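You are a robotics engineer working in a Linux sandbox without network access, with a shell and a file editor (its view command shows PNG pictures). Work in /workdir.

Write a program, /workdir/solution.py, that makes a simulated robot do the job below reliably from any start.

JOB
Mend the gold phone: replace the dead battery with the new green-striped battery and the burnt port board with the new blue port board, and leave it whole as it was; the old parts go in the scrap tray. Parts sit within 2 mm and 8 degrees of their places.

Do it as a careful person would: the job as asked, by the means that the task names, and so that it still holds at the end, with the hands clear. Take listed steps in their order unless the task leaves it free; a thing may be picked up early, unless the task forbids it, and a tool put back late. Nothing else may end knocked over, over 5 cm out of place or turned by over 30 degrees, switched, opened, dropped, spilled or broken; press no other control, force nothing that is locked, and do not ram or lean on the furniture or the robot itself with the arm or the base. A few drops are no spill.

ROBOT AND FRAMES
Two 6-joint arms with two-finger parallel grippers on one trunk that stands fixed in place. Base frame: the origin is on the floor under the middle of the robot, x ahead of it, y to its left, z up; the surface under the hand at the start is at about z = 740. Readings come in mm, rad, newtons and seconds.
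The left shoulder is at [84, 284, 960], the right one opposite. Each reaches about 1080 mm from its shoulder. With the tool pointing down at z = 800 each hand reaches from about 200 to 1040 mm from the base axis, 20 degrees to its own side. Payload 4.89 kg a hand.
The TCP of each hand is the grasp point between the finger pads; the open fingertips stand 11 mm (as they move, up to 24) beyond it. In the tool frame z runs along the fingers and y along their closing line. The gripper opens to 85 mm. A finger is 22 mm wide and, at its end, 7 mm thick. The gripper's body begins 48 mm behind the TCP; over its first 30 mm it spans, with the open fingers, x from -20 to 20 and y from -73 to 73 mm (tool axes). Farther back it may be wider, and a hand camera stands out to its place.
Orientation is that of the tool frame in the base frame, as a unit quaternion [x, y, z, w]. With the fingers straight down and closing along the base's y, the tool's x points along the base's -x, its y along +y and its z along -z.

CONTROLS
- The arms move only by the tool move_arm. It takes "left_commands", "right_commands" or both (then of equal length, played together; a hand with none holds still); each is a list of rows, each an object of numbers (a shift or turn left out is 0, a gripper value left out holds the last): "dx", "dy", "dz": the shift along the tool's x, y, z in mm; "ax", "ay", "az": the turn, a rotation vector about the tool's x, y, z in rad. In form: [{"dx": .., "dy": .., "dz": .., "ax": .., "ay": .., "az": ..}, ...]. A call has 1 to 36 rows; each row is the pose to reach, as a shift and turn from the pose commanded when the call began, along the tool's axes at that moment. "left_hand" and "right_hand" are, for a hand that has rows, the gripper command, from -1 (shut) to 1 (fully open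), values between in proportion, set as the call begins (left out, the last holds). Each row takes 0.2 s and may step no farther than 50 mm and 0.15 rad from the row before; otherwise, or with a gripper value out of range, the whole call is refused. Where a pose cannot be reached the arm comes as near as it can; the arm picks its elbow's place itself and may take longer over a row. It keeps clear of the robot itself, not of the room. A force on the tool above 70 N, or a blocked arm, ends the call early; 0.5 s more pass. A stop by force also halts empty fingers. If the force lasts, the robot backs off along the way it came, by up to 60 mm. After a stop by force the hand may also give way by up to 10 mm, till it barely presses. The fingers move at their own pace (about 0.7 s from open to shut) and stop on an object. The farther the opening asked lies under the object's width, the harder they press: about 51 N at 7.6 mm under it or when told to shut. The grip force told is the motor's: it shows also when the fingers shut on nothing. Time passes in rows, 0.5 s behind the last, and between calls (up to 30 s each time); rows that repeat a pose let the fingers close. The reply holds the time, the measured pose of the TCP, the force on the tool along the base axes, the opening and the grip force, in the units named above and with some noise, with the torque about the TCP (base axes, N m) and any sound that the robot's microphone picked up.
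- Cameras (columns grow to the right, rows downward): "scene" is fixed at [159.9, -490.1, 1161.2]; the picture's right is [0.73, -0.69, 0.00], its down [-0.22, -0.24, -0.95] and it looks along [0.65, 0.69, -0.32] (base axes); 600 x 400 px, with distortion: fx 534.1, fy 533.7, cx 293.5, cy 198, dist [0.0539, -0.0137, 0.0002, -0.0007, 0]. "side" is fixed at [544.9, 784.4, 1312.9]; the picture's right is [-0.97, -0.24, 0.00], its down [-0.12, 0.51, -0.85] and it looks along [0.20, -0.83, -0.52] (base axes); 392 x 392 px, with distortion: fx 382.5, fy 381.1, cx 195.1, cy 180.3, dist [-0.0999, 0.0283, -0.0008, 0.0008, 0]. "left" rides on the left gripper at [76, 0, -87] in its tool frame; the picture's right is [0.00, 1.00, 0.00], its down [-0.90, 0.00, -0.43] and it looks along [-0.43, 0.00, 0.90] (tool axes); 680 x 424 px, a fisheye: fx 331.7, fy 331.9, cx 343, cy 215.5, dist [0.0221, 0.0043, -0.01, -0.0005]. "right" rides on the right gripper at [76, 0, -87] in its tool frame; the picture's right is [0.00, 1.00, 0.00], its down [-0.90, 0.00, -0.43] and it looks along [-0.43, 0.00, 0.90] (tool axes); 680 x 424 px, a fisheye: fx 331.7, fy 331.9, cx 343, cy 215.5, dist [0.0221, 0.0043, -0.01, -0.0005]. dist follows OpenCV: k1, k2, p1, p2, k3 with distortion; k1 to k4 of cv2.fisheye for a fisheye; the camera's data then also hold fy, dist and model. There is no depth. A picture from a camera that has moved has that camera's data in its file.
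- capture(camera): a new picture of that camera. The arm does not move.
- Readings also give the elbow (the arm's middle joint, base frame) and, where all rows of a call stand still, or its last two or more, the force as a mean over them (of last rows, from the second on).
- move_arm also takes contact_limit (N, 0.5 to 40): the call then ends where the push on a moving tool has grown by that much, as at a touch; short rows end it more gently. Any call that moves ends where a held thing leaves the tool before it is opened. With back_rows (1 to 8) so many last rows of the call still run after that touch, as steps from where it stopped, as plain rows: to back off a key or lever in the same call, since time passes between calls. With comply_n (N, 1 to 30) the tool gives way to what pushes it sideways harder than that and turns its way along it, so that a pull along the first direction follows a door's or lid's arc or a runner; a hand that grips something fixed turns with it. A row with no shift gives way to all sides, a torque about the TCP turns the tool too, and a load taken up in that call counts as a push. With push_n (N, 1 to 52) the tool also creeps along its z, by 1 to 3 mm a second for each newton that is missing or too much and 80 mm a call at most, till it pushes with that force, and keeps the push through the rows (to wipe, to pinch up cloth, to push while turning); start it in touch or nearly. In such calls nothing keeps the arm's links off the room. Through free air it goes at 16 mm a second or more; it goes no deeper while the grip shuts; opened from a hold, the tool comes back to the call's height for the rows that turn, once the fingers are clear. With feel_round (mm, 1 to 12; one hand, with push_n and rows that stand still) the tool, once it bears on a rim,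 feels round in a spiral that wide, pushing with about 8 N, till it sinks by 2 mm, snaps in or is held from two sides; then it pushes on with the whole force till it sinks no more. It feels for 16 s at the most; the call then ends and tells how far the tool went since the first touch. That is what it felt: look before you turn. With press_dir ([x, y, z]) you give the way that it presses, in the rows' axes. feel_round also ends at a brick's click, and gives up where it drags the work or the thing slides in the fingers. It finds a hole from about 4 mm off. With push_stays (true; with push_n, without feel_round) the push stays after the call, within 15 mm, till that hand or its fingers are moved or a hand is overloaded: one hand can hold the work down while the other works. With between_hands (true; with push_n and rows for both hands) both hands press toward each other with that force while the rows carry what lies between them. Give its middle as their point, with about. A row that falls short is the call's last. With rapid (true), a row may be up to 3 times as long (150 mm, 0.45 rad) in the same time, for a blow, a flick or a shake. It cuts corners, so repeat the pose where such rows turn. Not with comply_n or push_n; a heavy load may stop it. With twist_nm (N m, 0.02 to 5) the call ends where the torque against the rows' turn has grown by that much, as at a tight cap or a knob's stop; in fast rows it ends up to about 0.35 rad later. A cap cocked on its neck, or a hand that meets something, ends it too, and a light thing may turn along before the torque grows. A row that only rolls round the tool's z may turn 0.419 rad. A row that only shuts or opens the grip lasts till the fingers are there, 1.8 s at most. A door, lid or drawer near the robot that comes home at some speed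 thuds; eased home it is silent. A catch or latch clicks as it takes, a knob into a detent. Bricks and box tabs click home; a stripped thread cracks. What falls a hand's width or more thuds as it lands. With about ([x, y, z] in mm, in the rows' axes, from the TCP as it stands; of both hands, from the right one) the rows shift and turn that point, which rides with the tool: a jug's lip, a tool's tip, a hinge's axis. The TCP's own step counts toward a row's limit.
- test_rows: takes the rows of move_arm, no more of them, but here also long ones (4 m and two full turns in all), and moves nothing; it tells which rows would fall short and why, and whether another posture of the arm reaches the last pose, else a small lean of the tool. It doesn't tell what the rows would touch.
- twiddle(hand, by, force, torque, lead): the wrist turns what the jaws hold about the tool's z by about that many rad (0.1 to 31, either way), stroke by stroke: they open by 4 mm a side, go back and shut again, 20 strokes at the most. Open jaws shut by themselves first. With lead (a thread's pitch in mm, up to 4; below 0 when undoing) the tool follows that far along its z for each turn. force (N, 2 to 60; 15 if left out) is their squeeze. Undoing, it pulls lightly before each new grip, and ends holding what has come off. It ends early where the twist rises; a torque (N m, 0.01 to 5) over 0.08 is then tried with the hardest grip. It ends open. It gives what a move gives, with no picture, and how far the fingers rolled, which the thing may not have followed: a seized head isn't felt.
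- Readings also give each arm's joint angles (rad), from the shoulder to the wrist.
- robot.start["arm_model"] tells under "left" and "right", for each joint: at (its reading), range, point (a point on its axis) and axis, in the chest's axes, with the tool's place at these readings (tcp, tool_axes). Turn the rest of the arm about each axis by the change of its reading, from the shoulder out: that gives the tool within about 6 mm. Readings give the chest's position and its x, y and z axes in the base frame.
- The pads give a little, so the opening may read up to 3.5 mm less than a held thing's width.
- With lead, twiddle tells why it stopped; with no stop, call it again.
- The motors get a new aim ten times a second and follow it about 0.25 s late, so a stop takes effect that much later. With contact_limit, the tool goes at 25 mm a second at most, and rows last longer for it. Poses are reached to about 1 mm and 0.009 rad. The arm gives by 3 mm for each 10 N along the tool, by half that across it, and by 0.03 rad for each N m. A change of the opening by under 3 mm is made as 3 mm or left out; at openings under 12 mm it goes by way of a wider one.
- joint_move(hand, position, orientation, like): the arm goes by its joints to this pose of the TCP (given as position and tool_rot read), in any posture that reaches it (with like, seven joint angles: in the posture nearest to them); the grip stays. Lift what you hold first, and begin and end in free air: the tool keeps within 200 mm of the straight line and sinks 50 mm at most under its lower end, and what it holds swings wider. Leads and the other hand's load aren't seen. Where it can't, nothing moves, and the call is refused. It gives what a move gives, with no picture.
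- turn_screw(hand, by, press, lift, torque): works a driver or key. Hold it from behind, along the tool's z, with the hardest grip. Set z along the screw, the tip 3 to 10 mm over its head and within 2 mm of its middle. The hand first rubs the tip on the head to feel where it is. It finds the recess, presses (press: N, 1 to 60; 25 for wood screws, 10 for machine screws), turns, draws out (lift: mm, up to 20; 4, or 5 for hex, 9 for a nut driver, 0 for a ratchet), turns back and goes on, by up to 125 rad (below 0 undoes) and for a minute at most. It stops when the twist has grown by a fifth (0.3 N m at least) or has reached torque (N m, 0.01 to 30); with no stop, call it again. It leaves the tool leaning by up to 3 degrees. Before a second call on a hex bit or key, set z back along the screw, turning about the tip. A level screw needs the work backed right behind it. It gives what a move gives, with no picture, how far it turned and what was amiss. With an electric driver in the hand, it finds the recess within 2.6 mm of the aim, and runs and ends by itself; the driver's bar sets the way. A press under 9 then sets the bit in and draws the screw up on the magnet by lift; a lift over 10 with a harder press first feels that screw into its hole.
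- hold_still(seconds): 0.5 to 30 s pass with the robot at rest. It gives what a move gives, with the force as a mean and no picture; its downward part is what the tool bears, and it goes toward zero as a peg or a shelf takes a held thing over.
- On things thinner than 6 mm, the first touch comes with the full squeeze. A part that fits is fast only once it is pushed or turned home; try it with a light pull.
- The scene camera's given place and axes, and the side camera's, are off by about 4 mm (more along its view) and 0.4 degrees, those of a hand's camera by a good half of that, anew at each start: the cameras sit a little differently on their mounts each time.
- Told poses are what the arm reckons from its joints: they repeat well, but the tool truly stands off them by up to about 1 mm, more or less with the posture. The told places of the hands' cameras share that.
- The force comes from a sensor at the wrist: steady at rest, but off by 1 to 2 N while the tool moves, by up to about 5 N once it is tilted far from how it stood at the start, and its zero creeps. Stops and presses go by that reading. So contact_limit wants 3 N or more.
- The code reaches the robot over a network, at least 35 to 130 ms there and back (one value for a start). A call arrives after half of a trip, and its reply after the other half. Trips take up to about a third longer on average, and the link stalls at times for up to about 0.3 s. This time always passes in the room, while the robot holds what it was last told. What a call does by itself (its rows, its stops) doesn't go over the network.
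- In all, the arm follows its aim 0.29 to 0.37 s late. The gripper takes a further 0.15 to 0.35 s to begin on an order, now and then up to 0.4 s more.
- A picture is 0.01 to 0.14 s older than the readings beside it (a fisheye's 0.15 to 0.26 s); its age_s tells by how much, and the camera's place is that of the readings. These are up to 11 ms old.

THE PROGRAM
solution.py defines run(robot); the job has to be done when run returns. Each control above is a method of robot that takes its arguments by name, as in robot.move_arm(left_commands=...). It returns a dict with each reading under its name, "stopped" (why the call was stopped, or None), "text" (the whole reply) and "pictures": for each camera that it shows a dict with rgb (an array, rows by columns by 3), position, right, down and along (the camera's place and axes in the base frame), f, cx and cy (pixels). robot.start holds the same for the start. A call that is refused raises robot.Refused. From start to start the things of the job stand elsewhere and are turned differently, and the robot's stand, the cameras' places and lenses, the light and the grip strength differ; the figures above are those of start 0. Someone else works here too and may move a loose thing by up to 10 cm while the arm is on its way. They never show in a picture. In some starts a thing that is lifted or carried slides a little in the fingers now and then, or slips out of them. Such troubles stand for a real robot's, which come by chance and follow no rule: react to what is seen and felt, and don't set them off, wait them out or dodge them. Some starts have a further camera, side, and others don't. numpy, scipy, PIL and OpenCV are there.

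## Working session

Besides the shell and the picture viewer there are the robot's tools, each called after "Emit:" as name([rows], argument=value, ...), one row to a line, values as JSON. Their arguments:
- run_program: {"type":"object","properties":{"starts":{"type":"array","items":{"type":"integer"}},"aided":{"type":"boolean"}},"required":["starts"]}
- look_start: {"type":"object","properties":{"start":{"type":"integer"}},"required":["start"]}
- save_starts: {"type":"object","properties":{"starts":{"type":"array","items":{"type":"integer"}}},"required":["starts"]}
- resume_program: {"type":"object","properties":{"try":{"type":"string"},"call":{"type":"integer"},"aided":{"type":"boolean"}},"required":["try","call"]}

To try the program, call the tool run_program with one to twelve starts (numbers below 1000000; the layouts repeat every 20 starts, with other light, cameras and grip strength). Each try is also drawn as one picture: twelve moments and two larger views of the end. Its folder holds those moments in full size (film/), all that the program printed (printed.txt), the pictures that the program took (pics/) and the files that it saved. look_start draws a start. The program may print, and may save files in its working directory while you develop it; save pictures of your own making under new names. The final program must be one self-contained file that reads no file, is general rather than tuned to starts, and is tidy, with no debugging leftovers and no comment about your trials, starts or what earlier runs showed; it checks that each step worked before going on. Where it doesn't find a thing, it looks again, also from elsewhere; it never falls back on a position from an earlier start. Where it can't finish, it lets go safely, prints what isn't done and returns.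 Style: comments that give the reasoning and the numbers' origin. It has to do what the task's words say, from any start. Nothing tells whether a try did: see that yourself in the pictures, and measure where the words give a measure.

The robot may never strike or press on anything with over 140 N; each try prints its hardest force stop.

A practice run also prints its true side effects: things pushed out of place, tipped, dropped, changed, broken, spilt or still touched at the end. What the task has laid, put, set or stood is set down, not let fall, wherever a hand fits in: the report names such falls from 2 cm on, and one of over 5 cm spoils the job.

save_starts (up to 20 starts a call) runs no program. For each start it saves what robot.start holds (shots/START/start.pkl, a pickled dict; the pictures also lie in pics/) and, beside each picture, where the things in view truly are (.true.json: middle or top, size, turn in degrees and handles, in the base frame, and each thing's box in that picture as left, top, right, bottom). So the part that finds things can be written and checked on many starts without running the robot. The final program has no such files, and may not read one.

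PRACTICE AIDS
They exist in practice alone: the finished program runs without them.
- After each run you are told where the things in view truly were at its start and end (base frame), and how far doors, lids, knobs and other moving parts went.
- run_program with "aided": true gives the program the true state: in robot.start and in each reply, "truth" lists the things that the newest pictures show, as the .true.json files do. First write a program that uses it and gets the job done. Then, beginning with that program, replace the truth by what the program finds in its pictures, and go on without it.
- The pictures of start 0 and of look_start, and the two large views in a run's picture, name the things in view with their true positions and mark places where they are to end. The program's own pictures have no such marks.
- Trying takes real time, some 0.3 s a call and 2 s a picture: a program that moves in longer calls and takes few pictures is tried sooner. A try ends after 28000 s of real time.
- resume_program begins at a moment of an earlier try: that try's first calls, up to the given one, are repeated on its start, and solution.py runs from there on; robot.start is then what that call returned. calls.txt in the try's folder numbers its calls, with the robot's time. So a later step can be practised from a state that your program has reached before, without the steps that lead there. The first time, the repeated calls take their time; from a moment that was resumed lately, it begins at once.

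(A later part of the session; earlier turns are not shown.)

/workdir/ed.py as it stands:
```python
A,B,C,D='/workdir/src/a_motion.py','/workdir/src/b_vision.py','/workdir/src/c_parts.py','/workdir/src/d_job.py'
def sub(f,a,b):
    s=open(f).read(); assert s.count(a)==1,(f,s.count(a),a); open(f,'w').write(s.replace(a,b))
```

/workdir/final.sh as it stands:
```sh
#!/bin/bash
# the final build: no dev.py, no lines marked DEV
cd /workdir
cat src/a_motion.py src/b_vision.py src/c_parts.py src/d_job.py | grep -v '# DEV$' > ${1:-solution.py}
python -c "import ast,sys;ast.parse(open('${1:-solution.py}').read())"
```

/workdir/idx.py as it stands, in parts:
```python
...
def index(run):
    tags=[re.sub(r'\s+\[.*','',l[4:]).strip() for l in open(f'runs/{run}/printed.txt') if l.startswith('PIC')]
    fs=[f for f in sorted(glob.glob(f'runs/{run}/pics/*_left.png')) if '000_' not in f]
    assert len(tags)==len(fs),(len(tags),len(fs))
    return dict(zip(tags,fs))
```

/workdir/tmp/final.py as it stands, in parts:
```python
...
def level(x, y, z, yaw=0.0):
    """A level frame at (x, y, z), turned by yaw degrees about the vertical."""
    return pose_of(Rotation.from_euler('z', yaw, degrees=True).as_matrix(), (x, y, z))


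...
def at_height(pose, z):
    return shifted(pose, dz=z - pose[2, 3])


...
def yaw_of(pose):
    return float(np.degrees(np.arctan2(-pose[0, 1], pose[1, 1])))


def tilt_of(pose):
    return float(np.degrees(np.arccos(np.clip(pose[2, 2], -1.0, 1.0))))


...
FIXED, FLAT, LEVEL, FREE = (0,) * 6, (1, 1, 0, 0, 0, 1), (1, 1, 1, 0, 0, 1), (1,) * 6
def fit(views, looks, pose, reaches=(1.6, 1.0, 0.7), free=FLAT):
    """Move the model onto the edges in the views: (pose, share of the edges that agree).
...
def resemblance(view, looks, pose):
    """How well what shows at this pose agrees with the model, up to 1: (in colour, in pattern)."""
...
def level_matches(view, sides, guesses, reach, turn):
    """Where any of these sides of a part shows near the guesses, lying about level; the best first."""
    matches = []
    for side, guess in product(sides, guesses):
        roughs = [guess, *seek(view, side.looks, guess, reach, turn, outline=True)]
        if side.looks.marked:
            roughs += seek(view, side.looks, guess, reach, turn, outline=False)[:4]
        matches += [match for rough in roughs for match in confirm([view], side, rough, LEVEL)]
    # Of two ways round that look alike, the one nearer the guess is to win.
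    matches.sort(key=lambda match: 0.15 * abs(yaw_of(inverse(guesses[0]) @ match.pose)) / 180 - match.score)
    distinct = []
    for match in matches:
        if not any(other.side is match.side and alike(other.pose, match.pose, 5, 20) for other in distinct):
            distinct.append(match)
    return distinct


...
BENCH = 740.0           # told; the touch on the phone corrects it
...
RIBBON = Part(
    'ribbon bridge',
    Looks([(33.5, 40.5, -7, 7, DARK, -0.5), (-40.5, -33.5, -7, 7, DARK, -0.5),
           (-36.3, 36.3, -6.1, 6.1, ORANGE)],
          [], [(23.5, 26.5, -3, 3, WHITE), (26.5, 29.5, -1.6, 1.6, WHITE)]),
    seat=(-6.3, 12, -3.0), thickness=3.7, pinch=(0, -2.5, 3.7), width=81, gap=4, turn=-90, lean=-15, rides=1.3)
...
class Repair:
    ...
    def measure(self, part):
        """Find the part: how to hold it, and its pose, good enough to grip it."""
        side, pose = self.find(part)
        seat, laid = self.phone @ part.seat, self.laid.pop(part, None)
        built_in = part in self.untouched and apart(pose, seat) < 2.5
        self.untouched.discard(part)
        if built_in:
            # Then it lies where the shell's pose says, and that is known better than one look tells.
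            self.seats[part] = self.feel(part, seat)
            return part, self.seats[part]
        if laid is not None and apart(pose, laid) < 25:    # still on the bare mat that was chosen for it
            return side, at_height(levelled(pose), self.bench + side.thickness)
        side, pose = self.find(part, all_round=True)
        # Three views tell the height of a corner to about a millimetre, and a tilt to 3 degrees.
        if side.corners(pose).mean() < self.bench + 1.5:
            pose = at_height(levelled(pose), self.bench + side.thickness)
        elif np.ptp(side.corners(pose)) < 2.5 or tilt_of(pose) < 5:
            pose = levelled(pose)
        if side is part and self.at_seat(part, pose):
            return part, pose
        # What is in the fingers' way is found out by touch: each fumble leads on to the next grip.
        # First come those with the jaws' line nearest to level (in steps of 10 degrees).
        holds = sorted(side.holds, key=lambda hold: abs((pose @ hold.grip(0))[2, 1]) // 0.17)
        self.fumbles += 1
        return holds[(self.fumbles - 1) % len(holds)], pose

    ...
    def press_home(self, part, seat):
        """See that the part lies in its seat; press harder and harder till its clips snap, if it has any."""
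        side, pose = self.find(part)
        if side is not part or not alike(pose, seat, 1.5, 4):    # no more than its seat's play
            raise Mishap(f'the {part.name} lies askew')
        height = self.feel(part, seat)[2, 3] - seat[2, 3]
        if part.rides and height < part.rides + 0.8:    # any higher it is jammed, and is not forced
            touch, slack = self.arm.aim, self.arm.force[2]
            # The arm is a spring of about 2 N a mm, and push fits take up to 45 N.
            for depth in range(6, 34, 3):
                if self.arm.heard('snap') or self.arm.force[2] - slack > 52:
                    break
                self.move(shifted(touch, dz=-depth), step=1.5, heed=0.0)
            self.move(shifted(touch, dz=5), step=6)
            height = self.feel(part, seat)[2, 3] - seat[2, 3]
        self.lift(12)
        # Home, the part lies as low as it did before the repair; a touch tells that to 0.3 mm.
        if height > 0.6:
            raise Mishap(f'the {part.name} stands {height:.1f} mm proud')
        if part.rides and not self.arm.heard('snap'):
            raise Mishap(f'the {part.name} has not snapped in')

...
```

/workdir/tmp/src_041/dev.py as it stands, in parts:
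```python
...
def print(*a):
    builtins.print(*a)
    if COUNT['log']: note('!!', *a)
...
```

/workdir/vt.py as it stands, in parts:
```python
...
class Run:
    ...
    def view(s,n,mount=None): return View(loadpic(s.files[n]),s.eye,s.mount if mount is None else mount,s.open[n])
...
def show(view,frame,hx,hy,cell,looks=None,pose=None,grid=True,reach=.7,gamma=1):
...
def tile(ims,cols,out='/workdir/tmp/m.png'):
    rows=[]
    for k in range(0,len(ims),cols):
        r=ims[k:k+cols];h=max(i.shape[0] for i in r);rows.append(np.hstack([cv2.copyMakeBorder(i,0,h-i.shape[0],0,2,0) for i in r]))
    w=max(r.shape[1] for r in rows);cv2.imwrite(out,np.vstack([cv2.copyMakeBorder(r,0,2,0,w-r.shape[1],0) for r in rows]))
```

```bash
cd /workdir && d=runs/041_start4; sed -n '/^PIC 118 /,/^PIC 129 /p' $d/log.txt | grep -vE '^(find|hold|felt|POSE)' | uniq | cut -c1-130 | grep -vE 'cand .* [01]$' | head -40; cat > tmp/w.py <<'E'
from vt import *
import vt
vt.note=lambda *a:None
r=Run('041_start4')
ims=[cv2.imread(r.files[119])[170:424,100:580]]
for n in (120,126,127):
    ims.append(show(r.view(n),level(518,430,750 if n>120 else 744),46,22,.33,grid=False).transpose(1,0,2).copy())
tile(ims,4)
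v=r.view(126);side=RIBBON.sides[2]
for yaw in (0,180):
    p,sh=fit([v],side.looks,level(518,428,754,yaw),(3,1.6,1,.7),LEVEL);print(np.round(p[:3,3],1),round(yaw_of(p)),sh,resemblance(v,side.looks,p),[fit([v],side.looks,p@level(s,0,0),(.7,),FIXED)[1] for s in (20,-20)])
print([(RIBBON.sides.index(m.side),round(m.score,2),round(m.share,2),np.round(m.pose[:3,3])) for m in level_matches(v,RIBBON.sides,[level(517,426,744,180)],10,20)])
E
PYTHONPATH=.:$PYTHONPATH python tmp/w.py | sed 's/np.float64//g'
```

```text
PIC 118 85.2 [516.6 467.4 797.4] 896.8
   SIDE 1 [516.6 425.6 743.9] -180
   lower [ 0.12  0.5  -0.62] [-0.11  0.19  0.14] [-3.3 -2.4  1.9]
   width 80.9
PIC 119 80.9 [516.8 436.6 755.4] 908.0
   FIT gripped | ribbon bridge | [-0.   -0.25 -0.  ] 0.0 0.9 | at [517.46, 425.6, 744.1, -179.46]
   held [0.73 0.   0.6 ]
   pulled [] [-3.4 -3.1  1.5] [-0.5 -0.7 10.6]
   lower [ 0.21 -0.63  4.76] [-0.18  0.19  0.18] [-2.2  0.5  2.8]
PIC 120 85.2 [516.9 467.8 797.6] 928.6
   SIDE 1 [517.1 436.  743.9] 179
PIC 121 85.2 [517.6 477.1 797.1] 931.9
   SIDE 1 [517.4 436.1 743.7] 180
   lower [ 0.3   0.32 -0.32] [ 0.29 -0.1  -0.34] [-3.7 -2.7  2.5]
   width 80.9
PIC 122 80.9 [517.8 446.8 755.7] 943.0
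   FIT gripped | ribbon bridge | [-0.   -0.22  0.  ] 0.0 0.88 | at [518.02, 436.08, 744.1, 179.36]
   held [ 0.53 -0.    0.02]
   pulled [] [-3.6 -2.5  2. ] [-0.6 -0.3 10.5]
   lower [0.41 0.01 5.21] [ 0.15 -0.01 -0.17] [-1.7  0.9  2.5]
PIC 123 85.2 [516.4 467.8 797.5] 963.6
   SIDE 1 [517.3 436.2 743.6] 179
PIC 124 85.2 [518.9 477.8 797.8] 966.8
   SIDE 1 [517.4 436.2 744.1] 179
   lower [ 0.17  0.4  -0.22] [-0.11  0.28 -0.17] [-3.8 -2.7  2.3]
   width 80.9
PIC 125 80.9 [517.8 446.9 755.7] 977.9
   FIT gripped | ribbon bridge | [-0.    0.06  0.  ] 0.0 0.84 | at [517.6, 436.2, 744.1, 178.52]
   held [0.25 0.   0.3 ]
   pulled [] [-3.5 -3.   1.4] [-0.1 -0.1  9.5]
   lower [-0.09 -0.2   5.11] [ 0.23  0.06 -0.14] [-1.8  1.1  2.5]
PIC 126 85.2 [517.1 467.4 797.5] 998.3
   cand 0.48 0.88 0.26 [517.5 427.4 751.6] -179.4 2
PIC 127 85.2 [572.5 513.4 797.6] 1001.7
PIC 128 85.2 [462.4 513.2 797. ] 1004.3
   tilted 1.87 0.71 2 [516.7 428.2 750.9] [  6.7   0.2 179.2] tilt 4.3
PIC 129 85.2 [516.2 467.4 862.5] 1007.4
[516.9 428.1 754.2] -1 0.27380952380952384 (np.float32(0.91332465), (0.3322665538787115)) [(0.05952380952380952), (0.06896551724137931)]
[516.9 428.2 754.1] 179 0.9166666666666666 (np.float32(0.914411), (0.37440522282117705)) [(0.5172413793103449), (0.5595238095238095)]
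[(2, (1.49), (0.38), array([518., 427., 757.]))]
```

View /workdir/tmp/m.png

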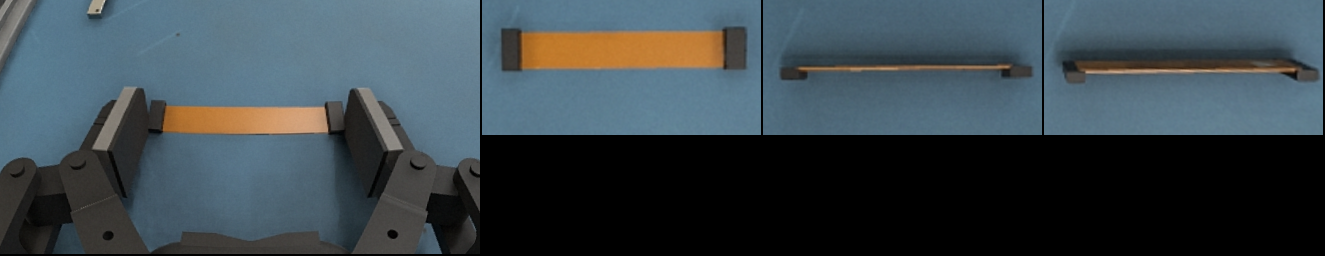

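```bash
cd /workdir && cat > tmp/e7.py <<'E'
from ed import *
sub(B,'''    for side, guess in product(sides, guesses):
''','''    for side, guess in product(sides, guesses):
        guess = at_height(guess, max(guess[2, 3], BENCH + side.thickness))    # on an edge it stands higher
''')
sub(D,'''        # Three views tell the height of a corner to about a millimetre, and a tilt to 3 degrees.
''','''        # Three views tell the height of a corner to a millimetre or two: on a small part, 7 degrees of tilt.
''')
sub(D,'or tilt_of(pose) < 5:','or tilt_of(pose) < 7:')
sub(D,'''        # Home, the part lies as low as it did before the repair; a touch tells that to 0.3 mm.
        if height > 0.6:
''','''        # Home, the part lies as low as it did before the repair; on clips or a rim, 1.2 mm higher or
        # more. Two touches agree to 0.5 mm. Where there are clips, their snap is a second witness.
        if height > (0.9 if part.rides else 0.7):
''')
E
PYTHONPATH=.:$PYTHONPATH python tmp/e7.py; PYTHONPATH=.:$PYTHONPATH python tmp/w.py | tail -1 | sed 's/np.float64//g'; ./final.sh; python tmp/cmp.py 2>&1 | tail -1; cp solution.py tmp/final.py; grep -n -i -E 'DEV|note\(|trace|log_|trial|start [0-9]|run [0-9]|open\(' solution.py; awk 'length>112{print FNR": "length}' solution.py; wc -l solution.py; rm -rf tmp/src_042; cp -r src tmp/src_042; cp solution.py tmp/solution_042.py; sed -n '/^class Repair/,/def at_seat/p' solution.py
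```

```text
[(2, (2.22), (0.92), array([517., 428., 754.]))]
AssertionError: ('SHELL', 'opening')
1215 solution.py
class Repair:
    """The left arm does the work; only it reaches the phone, the spares and the tray alike."""

    def __init__(self, robot):
        self.robot = robot
        Arm(robot, 'right').move(pose_of(hand_axes(0), (500, -500, 1050)))    # out of the way
        self.arm = Arm(robot, 'left')
        self.eye = inverse(self.arm.pose) @ told_pose(robot.capture(camera='left')['pictures']['left'])
        self.mount = np.eye(4)
        self.bench = BENCH
        self.phone = None       # the frame of the closed shell
        self.places = {}        # where each thing was last seen, or let go
        self.seats = {}         # each built-in part's pose in the whole phone
        self.untouched = {*BUILT_IN}
        self.laid = {}          # where each part was laid on the mat
        self.spot = None        # bare mat that has room for the part in work
        self.part = None        # what the hand holds
        self.held = None        # its pose in the tool frame
        self.fumbles = 0        # grips tried in vain since the last that took
        self.retrying = False   # whether the step in work has had a mishap

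    # ------------------------------------------------------------ moving

    def move(self, *goals, **how):
        """Move; True if a touch ended it. Any other stop is a mishap."""
        stop = self.arm.move(*goals, **how)
        # The pads give by up to 3.5 mm; jaws that have shut farther are empty.
        if self.part and (self.arm.opening < self.part.width - 4 or 'left the tool' in (stop or '')):
            raise Mishap(f'the {self.part_with().name} slipped out of the fingers')
        if stop and stop != TOUCH:
            raise Mishap(f'the arm was stopped: {stop}')
        return bool(stop)

    def part_with(self):
        """Note that the held part has left the hand; it will lie flat under where it was."""
        part, self.part = self.part, None
        pose = self.arm.pose @ self.held
        self.places[part.whole] = level(*pose[:2, 3], part.lowest(pose) + part.thickness, yaw_of(pose))
        return part

    def within_reach(self, pose):
        excess, outward = self.arm.overreach(pose)
        return shifted(pose, *(-max(excess, 0.0) * outward))

    def cruising(self, pose):
        """The pose at a height from which the hand may go anywhere."""
        if not self.part:
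            return at_height(pose, max(pose[2, 3], CRUISE))
        # The phone is the highest thing around; the load's lowest corner passes 5 mm over it.
        return shifted(pose, dz=self.phone[2, 3] + 5 - self.part.lowest(pose @ self.held))

    def travel(self, goal, opening=None):
        """Up, across and down. Loads go no higher than they must, in case they slip."""
        here = self.arm.aim
        up, over = self.cruising(here), self.cruising(goal)
        # Over the work, the wrist's roll has its stop at a yaw of about 150 degrees: go round the other way.
        yaws = [wrap(yaw_of(pose) + 30) - 30 for pose in (up, over)]
        leans = [level(0, 0, 0, -yaw) @ pose for yaw, pose in zip(yaws, (up, over))]
        # Rows of 38 mm and 7 degrees leave room, within a row's limits, for the lean and the reach.
        rows = np.ceil(max(np.linalg.norm(over[:3, 3] - up[:3, 3]) / 38, abs(yaws[1] - yaws[0]) / 7))
        across = []
        for share in np.arange(1, rows) / max(rows, 1):
            axes = (level(0, 0, 0, np.interp(share, (0, 1), yaws)) @ between(*leans, share))[:3, :3]
            across.append(self.within_reach(pose_of(axes, between(up, over, share)[:3, 3])))
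        # A corner is given twice, or the arm would cut it.
        self.move(up, up, *across, over, over, goal, step=48, rest=2, opening=opening)

    def lift(self, by):
        self.move(shifted(self.arm.aim, dz=by), rest=1)

    def lower(self, goal, beyond):
        """Come down till something touches or the hand is `beyond` mm under the goal: its height over it.

        The first stages each take out most of the error that friction leaves in the arm's pose.
        """
        for above in (7.0, 5.0, 3.5):
            if self.arm.z > goal[2, 3] + above - 1:
                if self.move(shifted(goal, dz=above), step=4, heed=0.7, contact_limit=5):
                    self.lift(2)
                    break
        # 3 N is the lightest touch that the wrist tells; at 2.5 mm a second it overshoots by under 1 mm.
        self.move(shifted(goal, dz=-beyond), step=0.5, heed=0.0, contact_limit=3)
        return self.arm.z - goal[2, 3]

    def feel(self, part, pose):
        """Touch the middle of the part with shut fingertips, and stay there: its pose at that height."""
        goal = pose @ pose_of(hand_axes(part.turn), (0, 0, fingertips(0)))
        if apart(self.arm.aim, goal) > 3 or self.arm.opening > 3:
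            self.travel(at_height(goal, CRUISE), opening=0)
        return shifted(pose, dz=self.lower(goal, pose[2, 3] - self.bench + 4))

    # ------------------------------------------------------------ looking

    def look(self):
        picture = self.robot.capture(camera='left')['pictures']['left']
        return View(picture, self.eye, self.mount, self.arm.opening)

    def look_down(self, x, y, height, yaw, pitch=-20.0):
        """A picture from over (x, y). The camera looks 25 degrees ahead of the fingers, so they lean back."""
        # At a yaw of 90 that lean brings the wrist toward its shoulder, for things far to the right.
        for axes in (hand_axes(np.clip(wrap(yaw), -125, 100), pitch), hand_axes(90, pitch)):
            goal = pose_of(axes, (min(x, FARTHEST), y, BENCH + height) - axes @ self.eye[:3, 3])
            if self.arm.overreach(goal)[0] < 0:
                break
        self.travel(self.within_reach(goal), opening=WIDE)
        return self.look()

    def look_closely(self, part, guess, all_round):
        """The best match of the part at the guess, or None.

        One view from above does for a part that lies level; its height and tilt take two more.
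        """
        yaw = yaw_of(guess) + part.turn
        views = [self.look_down(*guess[:2, 3], AFAR if part is TRAY else CLOSE, yaw)]
        matches = level_matches(views[0], part.sides, [guess], reach=10, turn=20)
        if matches and (all_round or matches[0].share < matches[0].side.least_share):
            # The camera steps toward the fingers' side, so that they hide no more of the part.
            stand = level(*matches[0].pose[:3, 3], yaw_of(views[0].tool))
            views += [self.look_down(*apply(stand, (45, aside, 0))[:2], CLOSE, yaw) for aside in (-55, 55)]
            # Nothing that it can lie on is higher than the phone.
            grounds = self.bench + np.arange(0, IN_JIG + 5, 5)
            matches = [found for match in matches[:3]
                       for found in tilted_matches(views, match, grounds + match.side.thickness)]
            matches.sort(key=lambda match: -match.score)
        return next((match for match in matches if match.share >= match.side.least_share), None)

    def clues(self, part):
        """Where the part may be: where it was last, then where its like shows around there or from afar."""
        last = self.places.get(part)
        if last is not None:
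            yield last
            # It may have been moved by 10 cm, or have fallen on the mat, on a rest or on the jig.
            # The second view, from 80 mm toward the fingers' side, shows what they hid in the first.
            stand = last @ level(0, 0, 0, part.turn)
            for x, y, _ in apply(stand, [(0, 0, 0), (80, 0, 0)]):
                view = self.look_down(x, y, AFAR if part is TRAY else AROUND, yaw_of(stand))
                for side in part.sides:
                    guesses = [at_height(last, self.bench + side.thickness + up) for up in (0, 12, 24)]
                    for match in level_matches(view, [side], guesses, reach=120, turn=180)[:2]:
                        yield match.pose
        for x, y, yaw in LOOKOUTS:
            view = self.look_down(x, y, AFAR, yaw)
            middle = level(x, y, self.bench + part.thickness + 10, 0 if last is None else yaw_of(last))
            for match in level_matches(view, [part], [middle], reach=280, turn=180)[:3]:
                if match.pose[0, 3] < FARTHEST + 130:    # beyond that it is a picture on the leaflet
                    yield match.pose

    def find(self, part, all_round=False):
        """Which side of the part is up, and its pose."""
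        for guess in self.clues(part):
            match = self.look_closely(part, guess, all_round)
            if match:
                self.places[part] = levelled(match.pose)
                return match.side, match.pose
        raise Trouble(f'the {part.name} is nowhere to be seen')

    def survey(self, shell):
        """Find the phone, feel its height, calibrate the hand's camera on it, and find the other things."""
        self.mount = np.eye(4)
        _, seen = self.find(shell)
        rough = self.feel(shell, seen)
        # What the phone's height by sight is off by, the camera's is: that gives the first guess.
        self.mount = shifted(self.mount, dz=seen[2, 3] - rough[2, 3])
        views, poses, tools = [], [], []
        for back, aside, yaw, pitch in SURVEY:
            view = self.look_down(*apply(rough, (-back, aside, 0))[:2], 160, yaw_of(rough) + yaw, pitch)
            matches = level_matches(view, [shell], [rough], reach=12, turn=6)
            if matches and matches[0].share > 0.35:
                views.append(view)
                poses.append(matches[0].pose)
                tools.append(self.arm.pose)
        if len(views) < len(SURVEY) - 1:
            raise Mishap('the phone could not be measured')
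        self.eye, bias = hand_eye(tools, [view.told for view in views])
        self.arm.rebase(bias)
        self.mount, self.phone, share = calibrate(views, shell.looks, poses, rough[2, 3])
        if share < 0.72:    # a true calibration leaves only the edges that glare or shade have spoilt
            raise Mishap('the views of the phone do not agree')
        self.bench = rough[2, 3] - IN_JIG
        self.seats = {part: self.phone @ part.seat for part in BUILT_IN}
        self.places = dict(self.seats)
        for thing in (NEW_BATTERY, NEW_BOARD, TRAY):
            self.find(thing)

    def free_spot(self, part, to_roll=False):
        """A place for the part on bare mat, between the robot and the jig, with room for the fingers.

        To be rolled it lies well clear of the jig, with the jaws' line toward the robot; from there
        the wrist can bring it home whichever way round it comes up.
        """
        # The strip looked at begins at the jig's foot and ends 210 mm nearer to the robot.
        area = at_height(self.phone @ level(-200, 150, 0), self.bench)
        cell, half = 3.0, (105, 240)
        view = self.look_down(*apply(area, (20, 0, 0))[:2], 300, yaw_of(area))
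        plan = np.nan_to_num(view.plan(area, *half, cell))
        # The mat is told by its hue, which the arm's shadow leaves alone; scratches are filtered out.
        hue = cv2.medianBlur(plan / (plan.sum(axis=2, keepdims=True) + 1), 3)
        bare = np.uint8(np.abs(hue - np.median(hue, axis=(0, 1))).sum(axis=2) < 0.08)
        turn = 90 - part.turn if to_roll else 0
        size = (part.looks.half[::-1] if turn == 90 else part.looks.half) * (1, 2 if to_roll else 1)
        footprint = np.ones(2 * np.int32((size + 15) / cell) + 1, np.uint8)    # 15 mm for an open finger
        room = cell * cv2.distanceTransform(cv2.erode(bare, footprint, borderValue=0), cv2.DIST_L2, 5)
        if not room.any():
            raise Trouble(f'there is no room on the mat for the {part.name}')
        # More room is better, up to 25 mm; among roomy spots the nearest wins.
        spots = apply(area, grid_of(*half, cell))
        way = np.linalg.norm(spots - apply(self.phone, (-220, 280, 0) if to_roll else (0, 0, 0)), axis=2)
        best = np.argmax(np.where(room > 0, np.minimum(room, 25) - 0.05 * way, -np.inf))
        return level(*spots.reshape(-1, 3)[best], yaw_of(area) + turn)

    # ------------------------------------------------------------ handling

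    def at_seat(self, part, pose):
```

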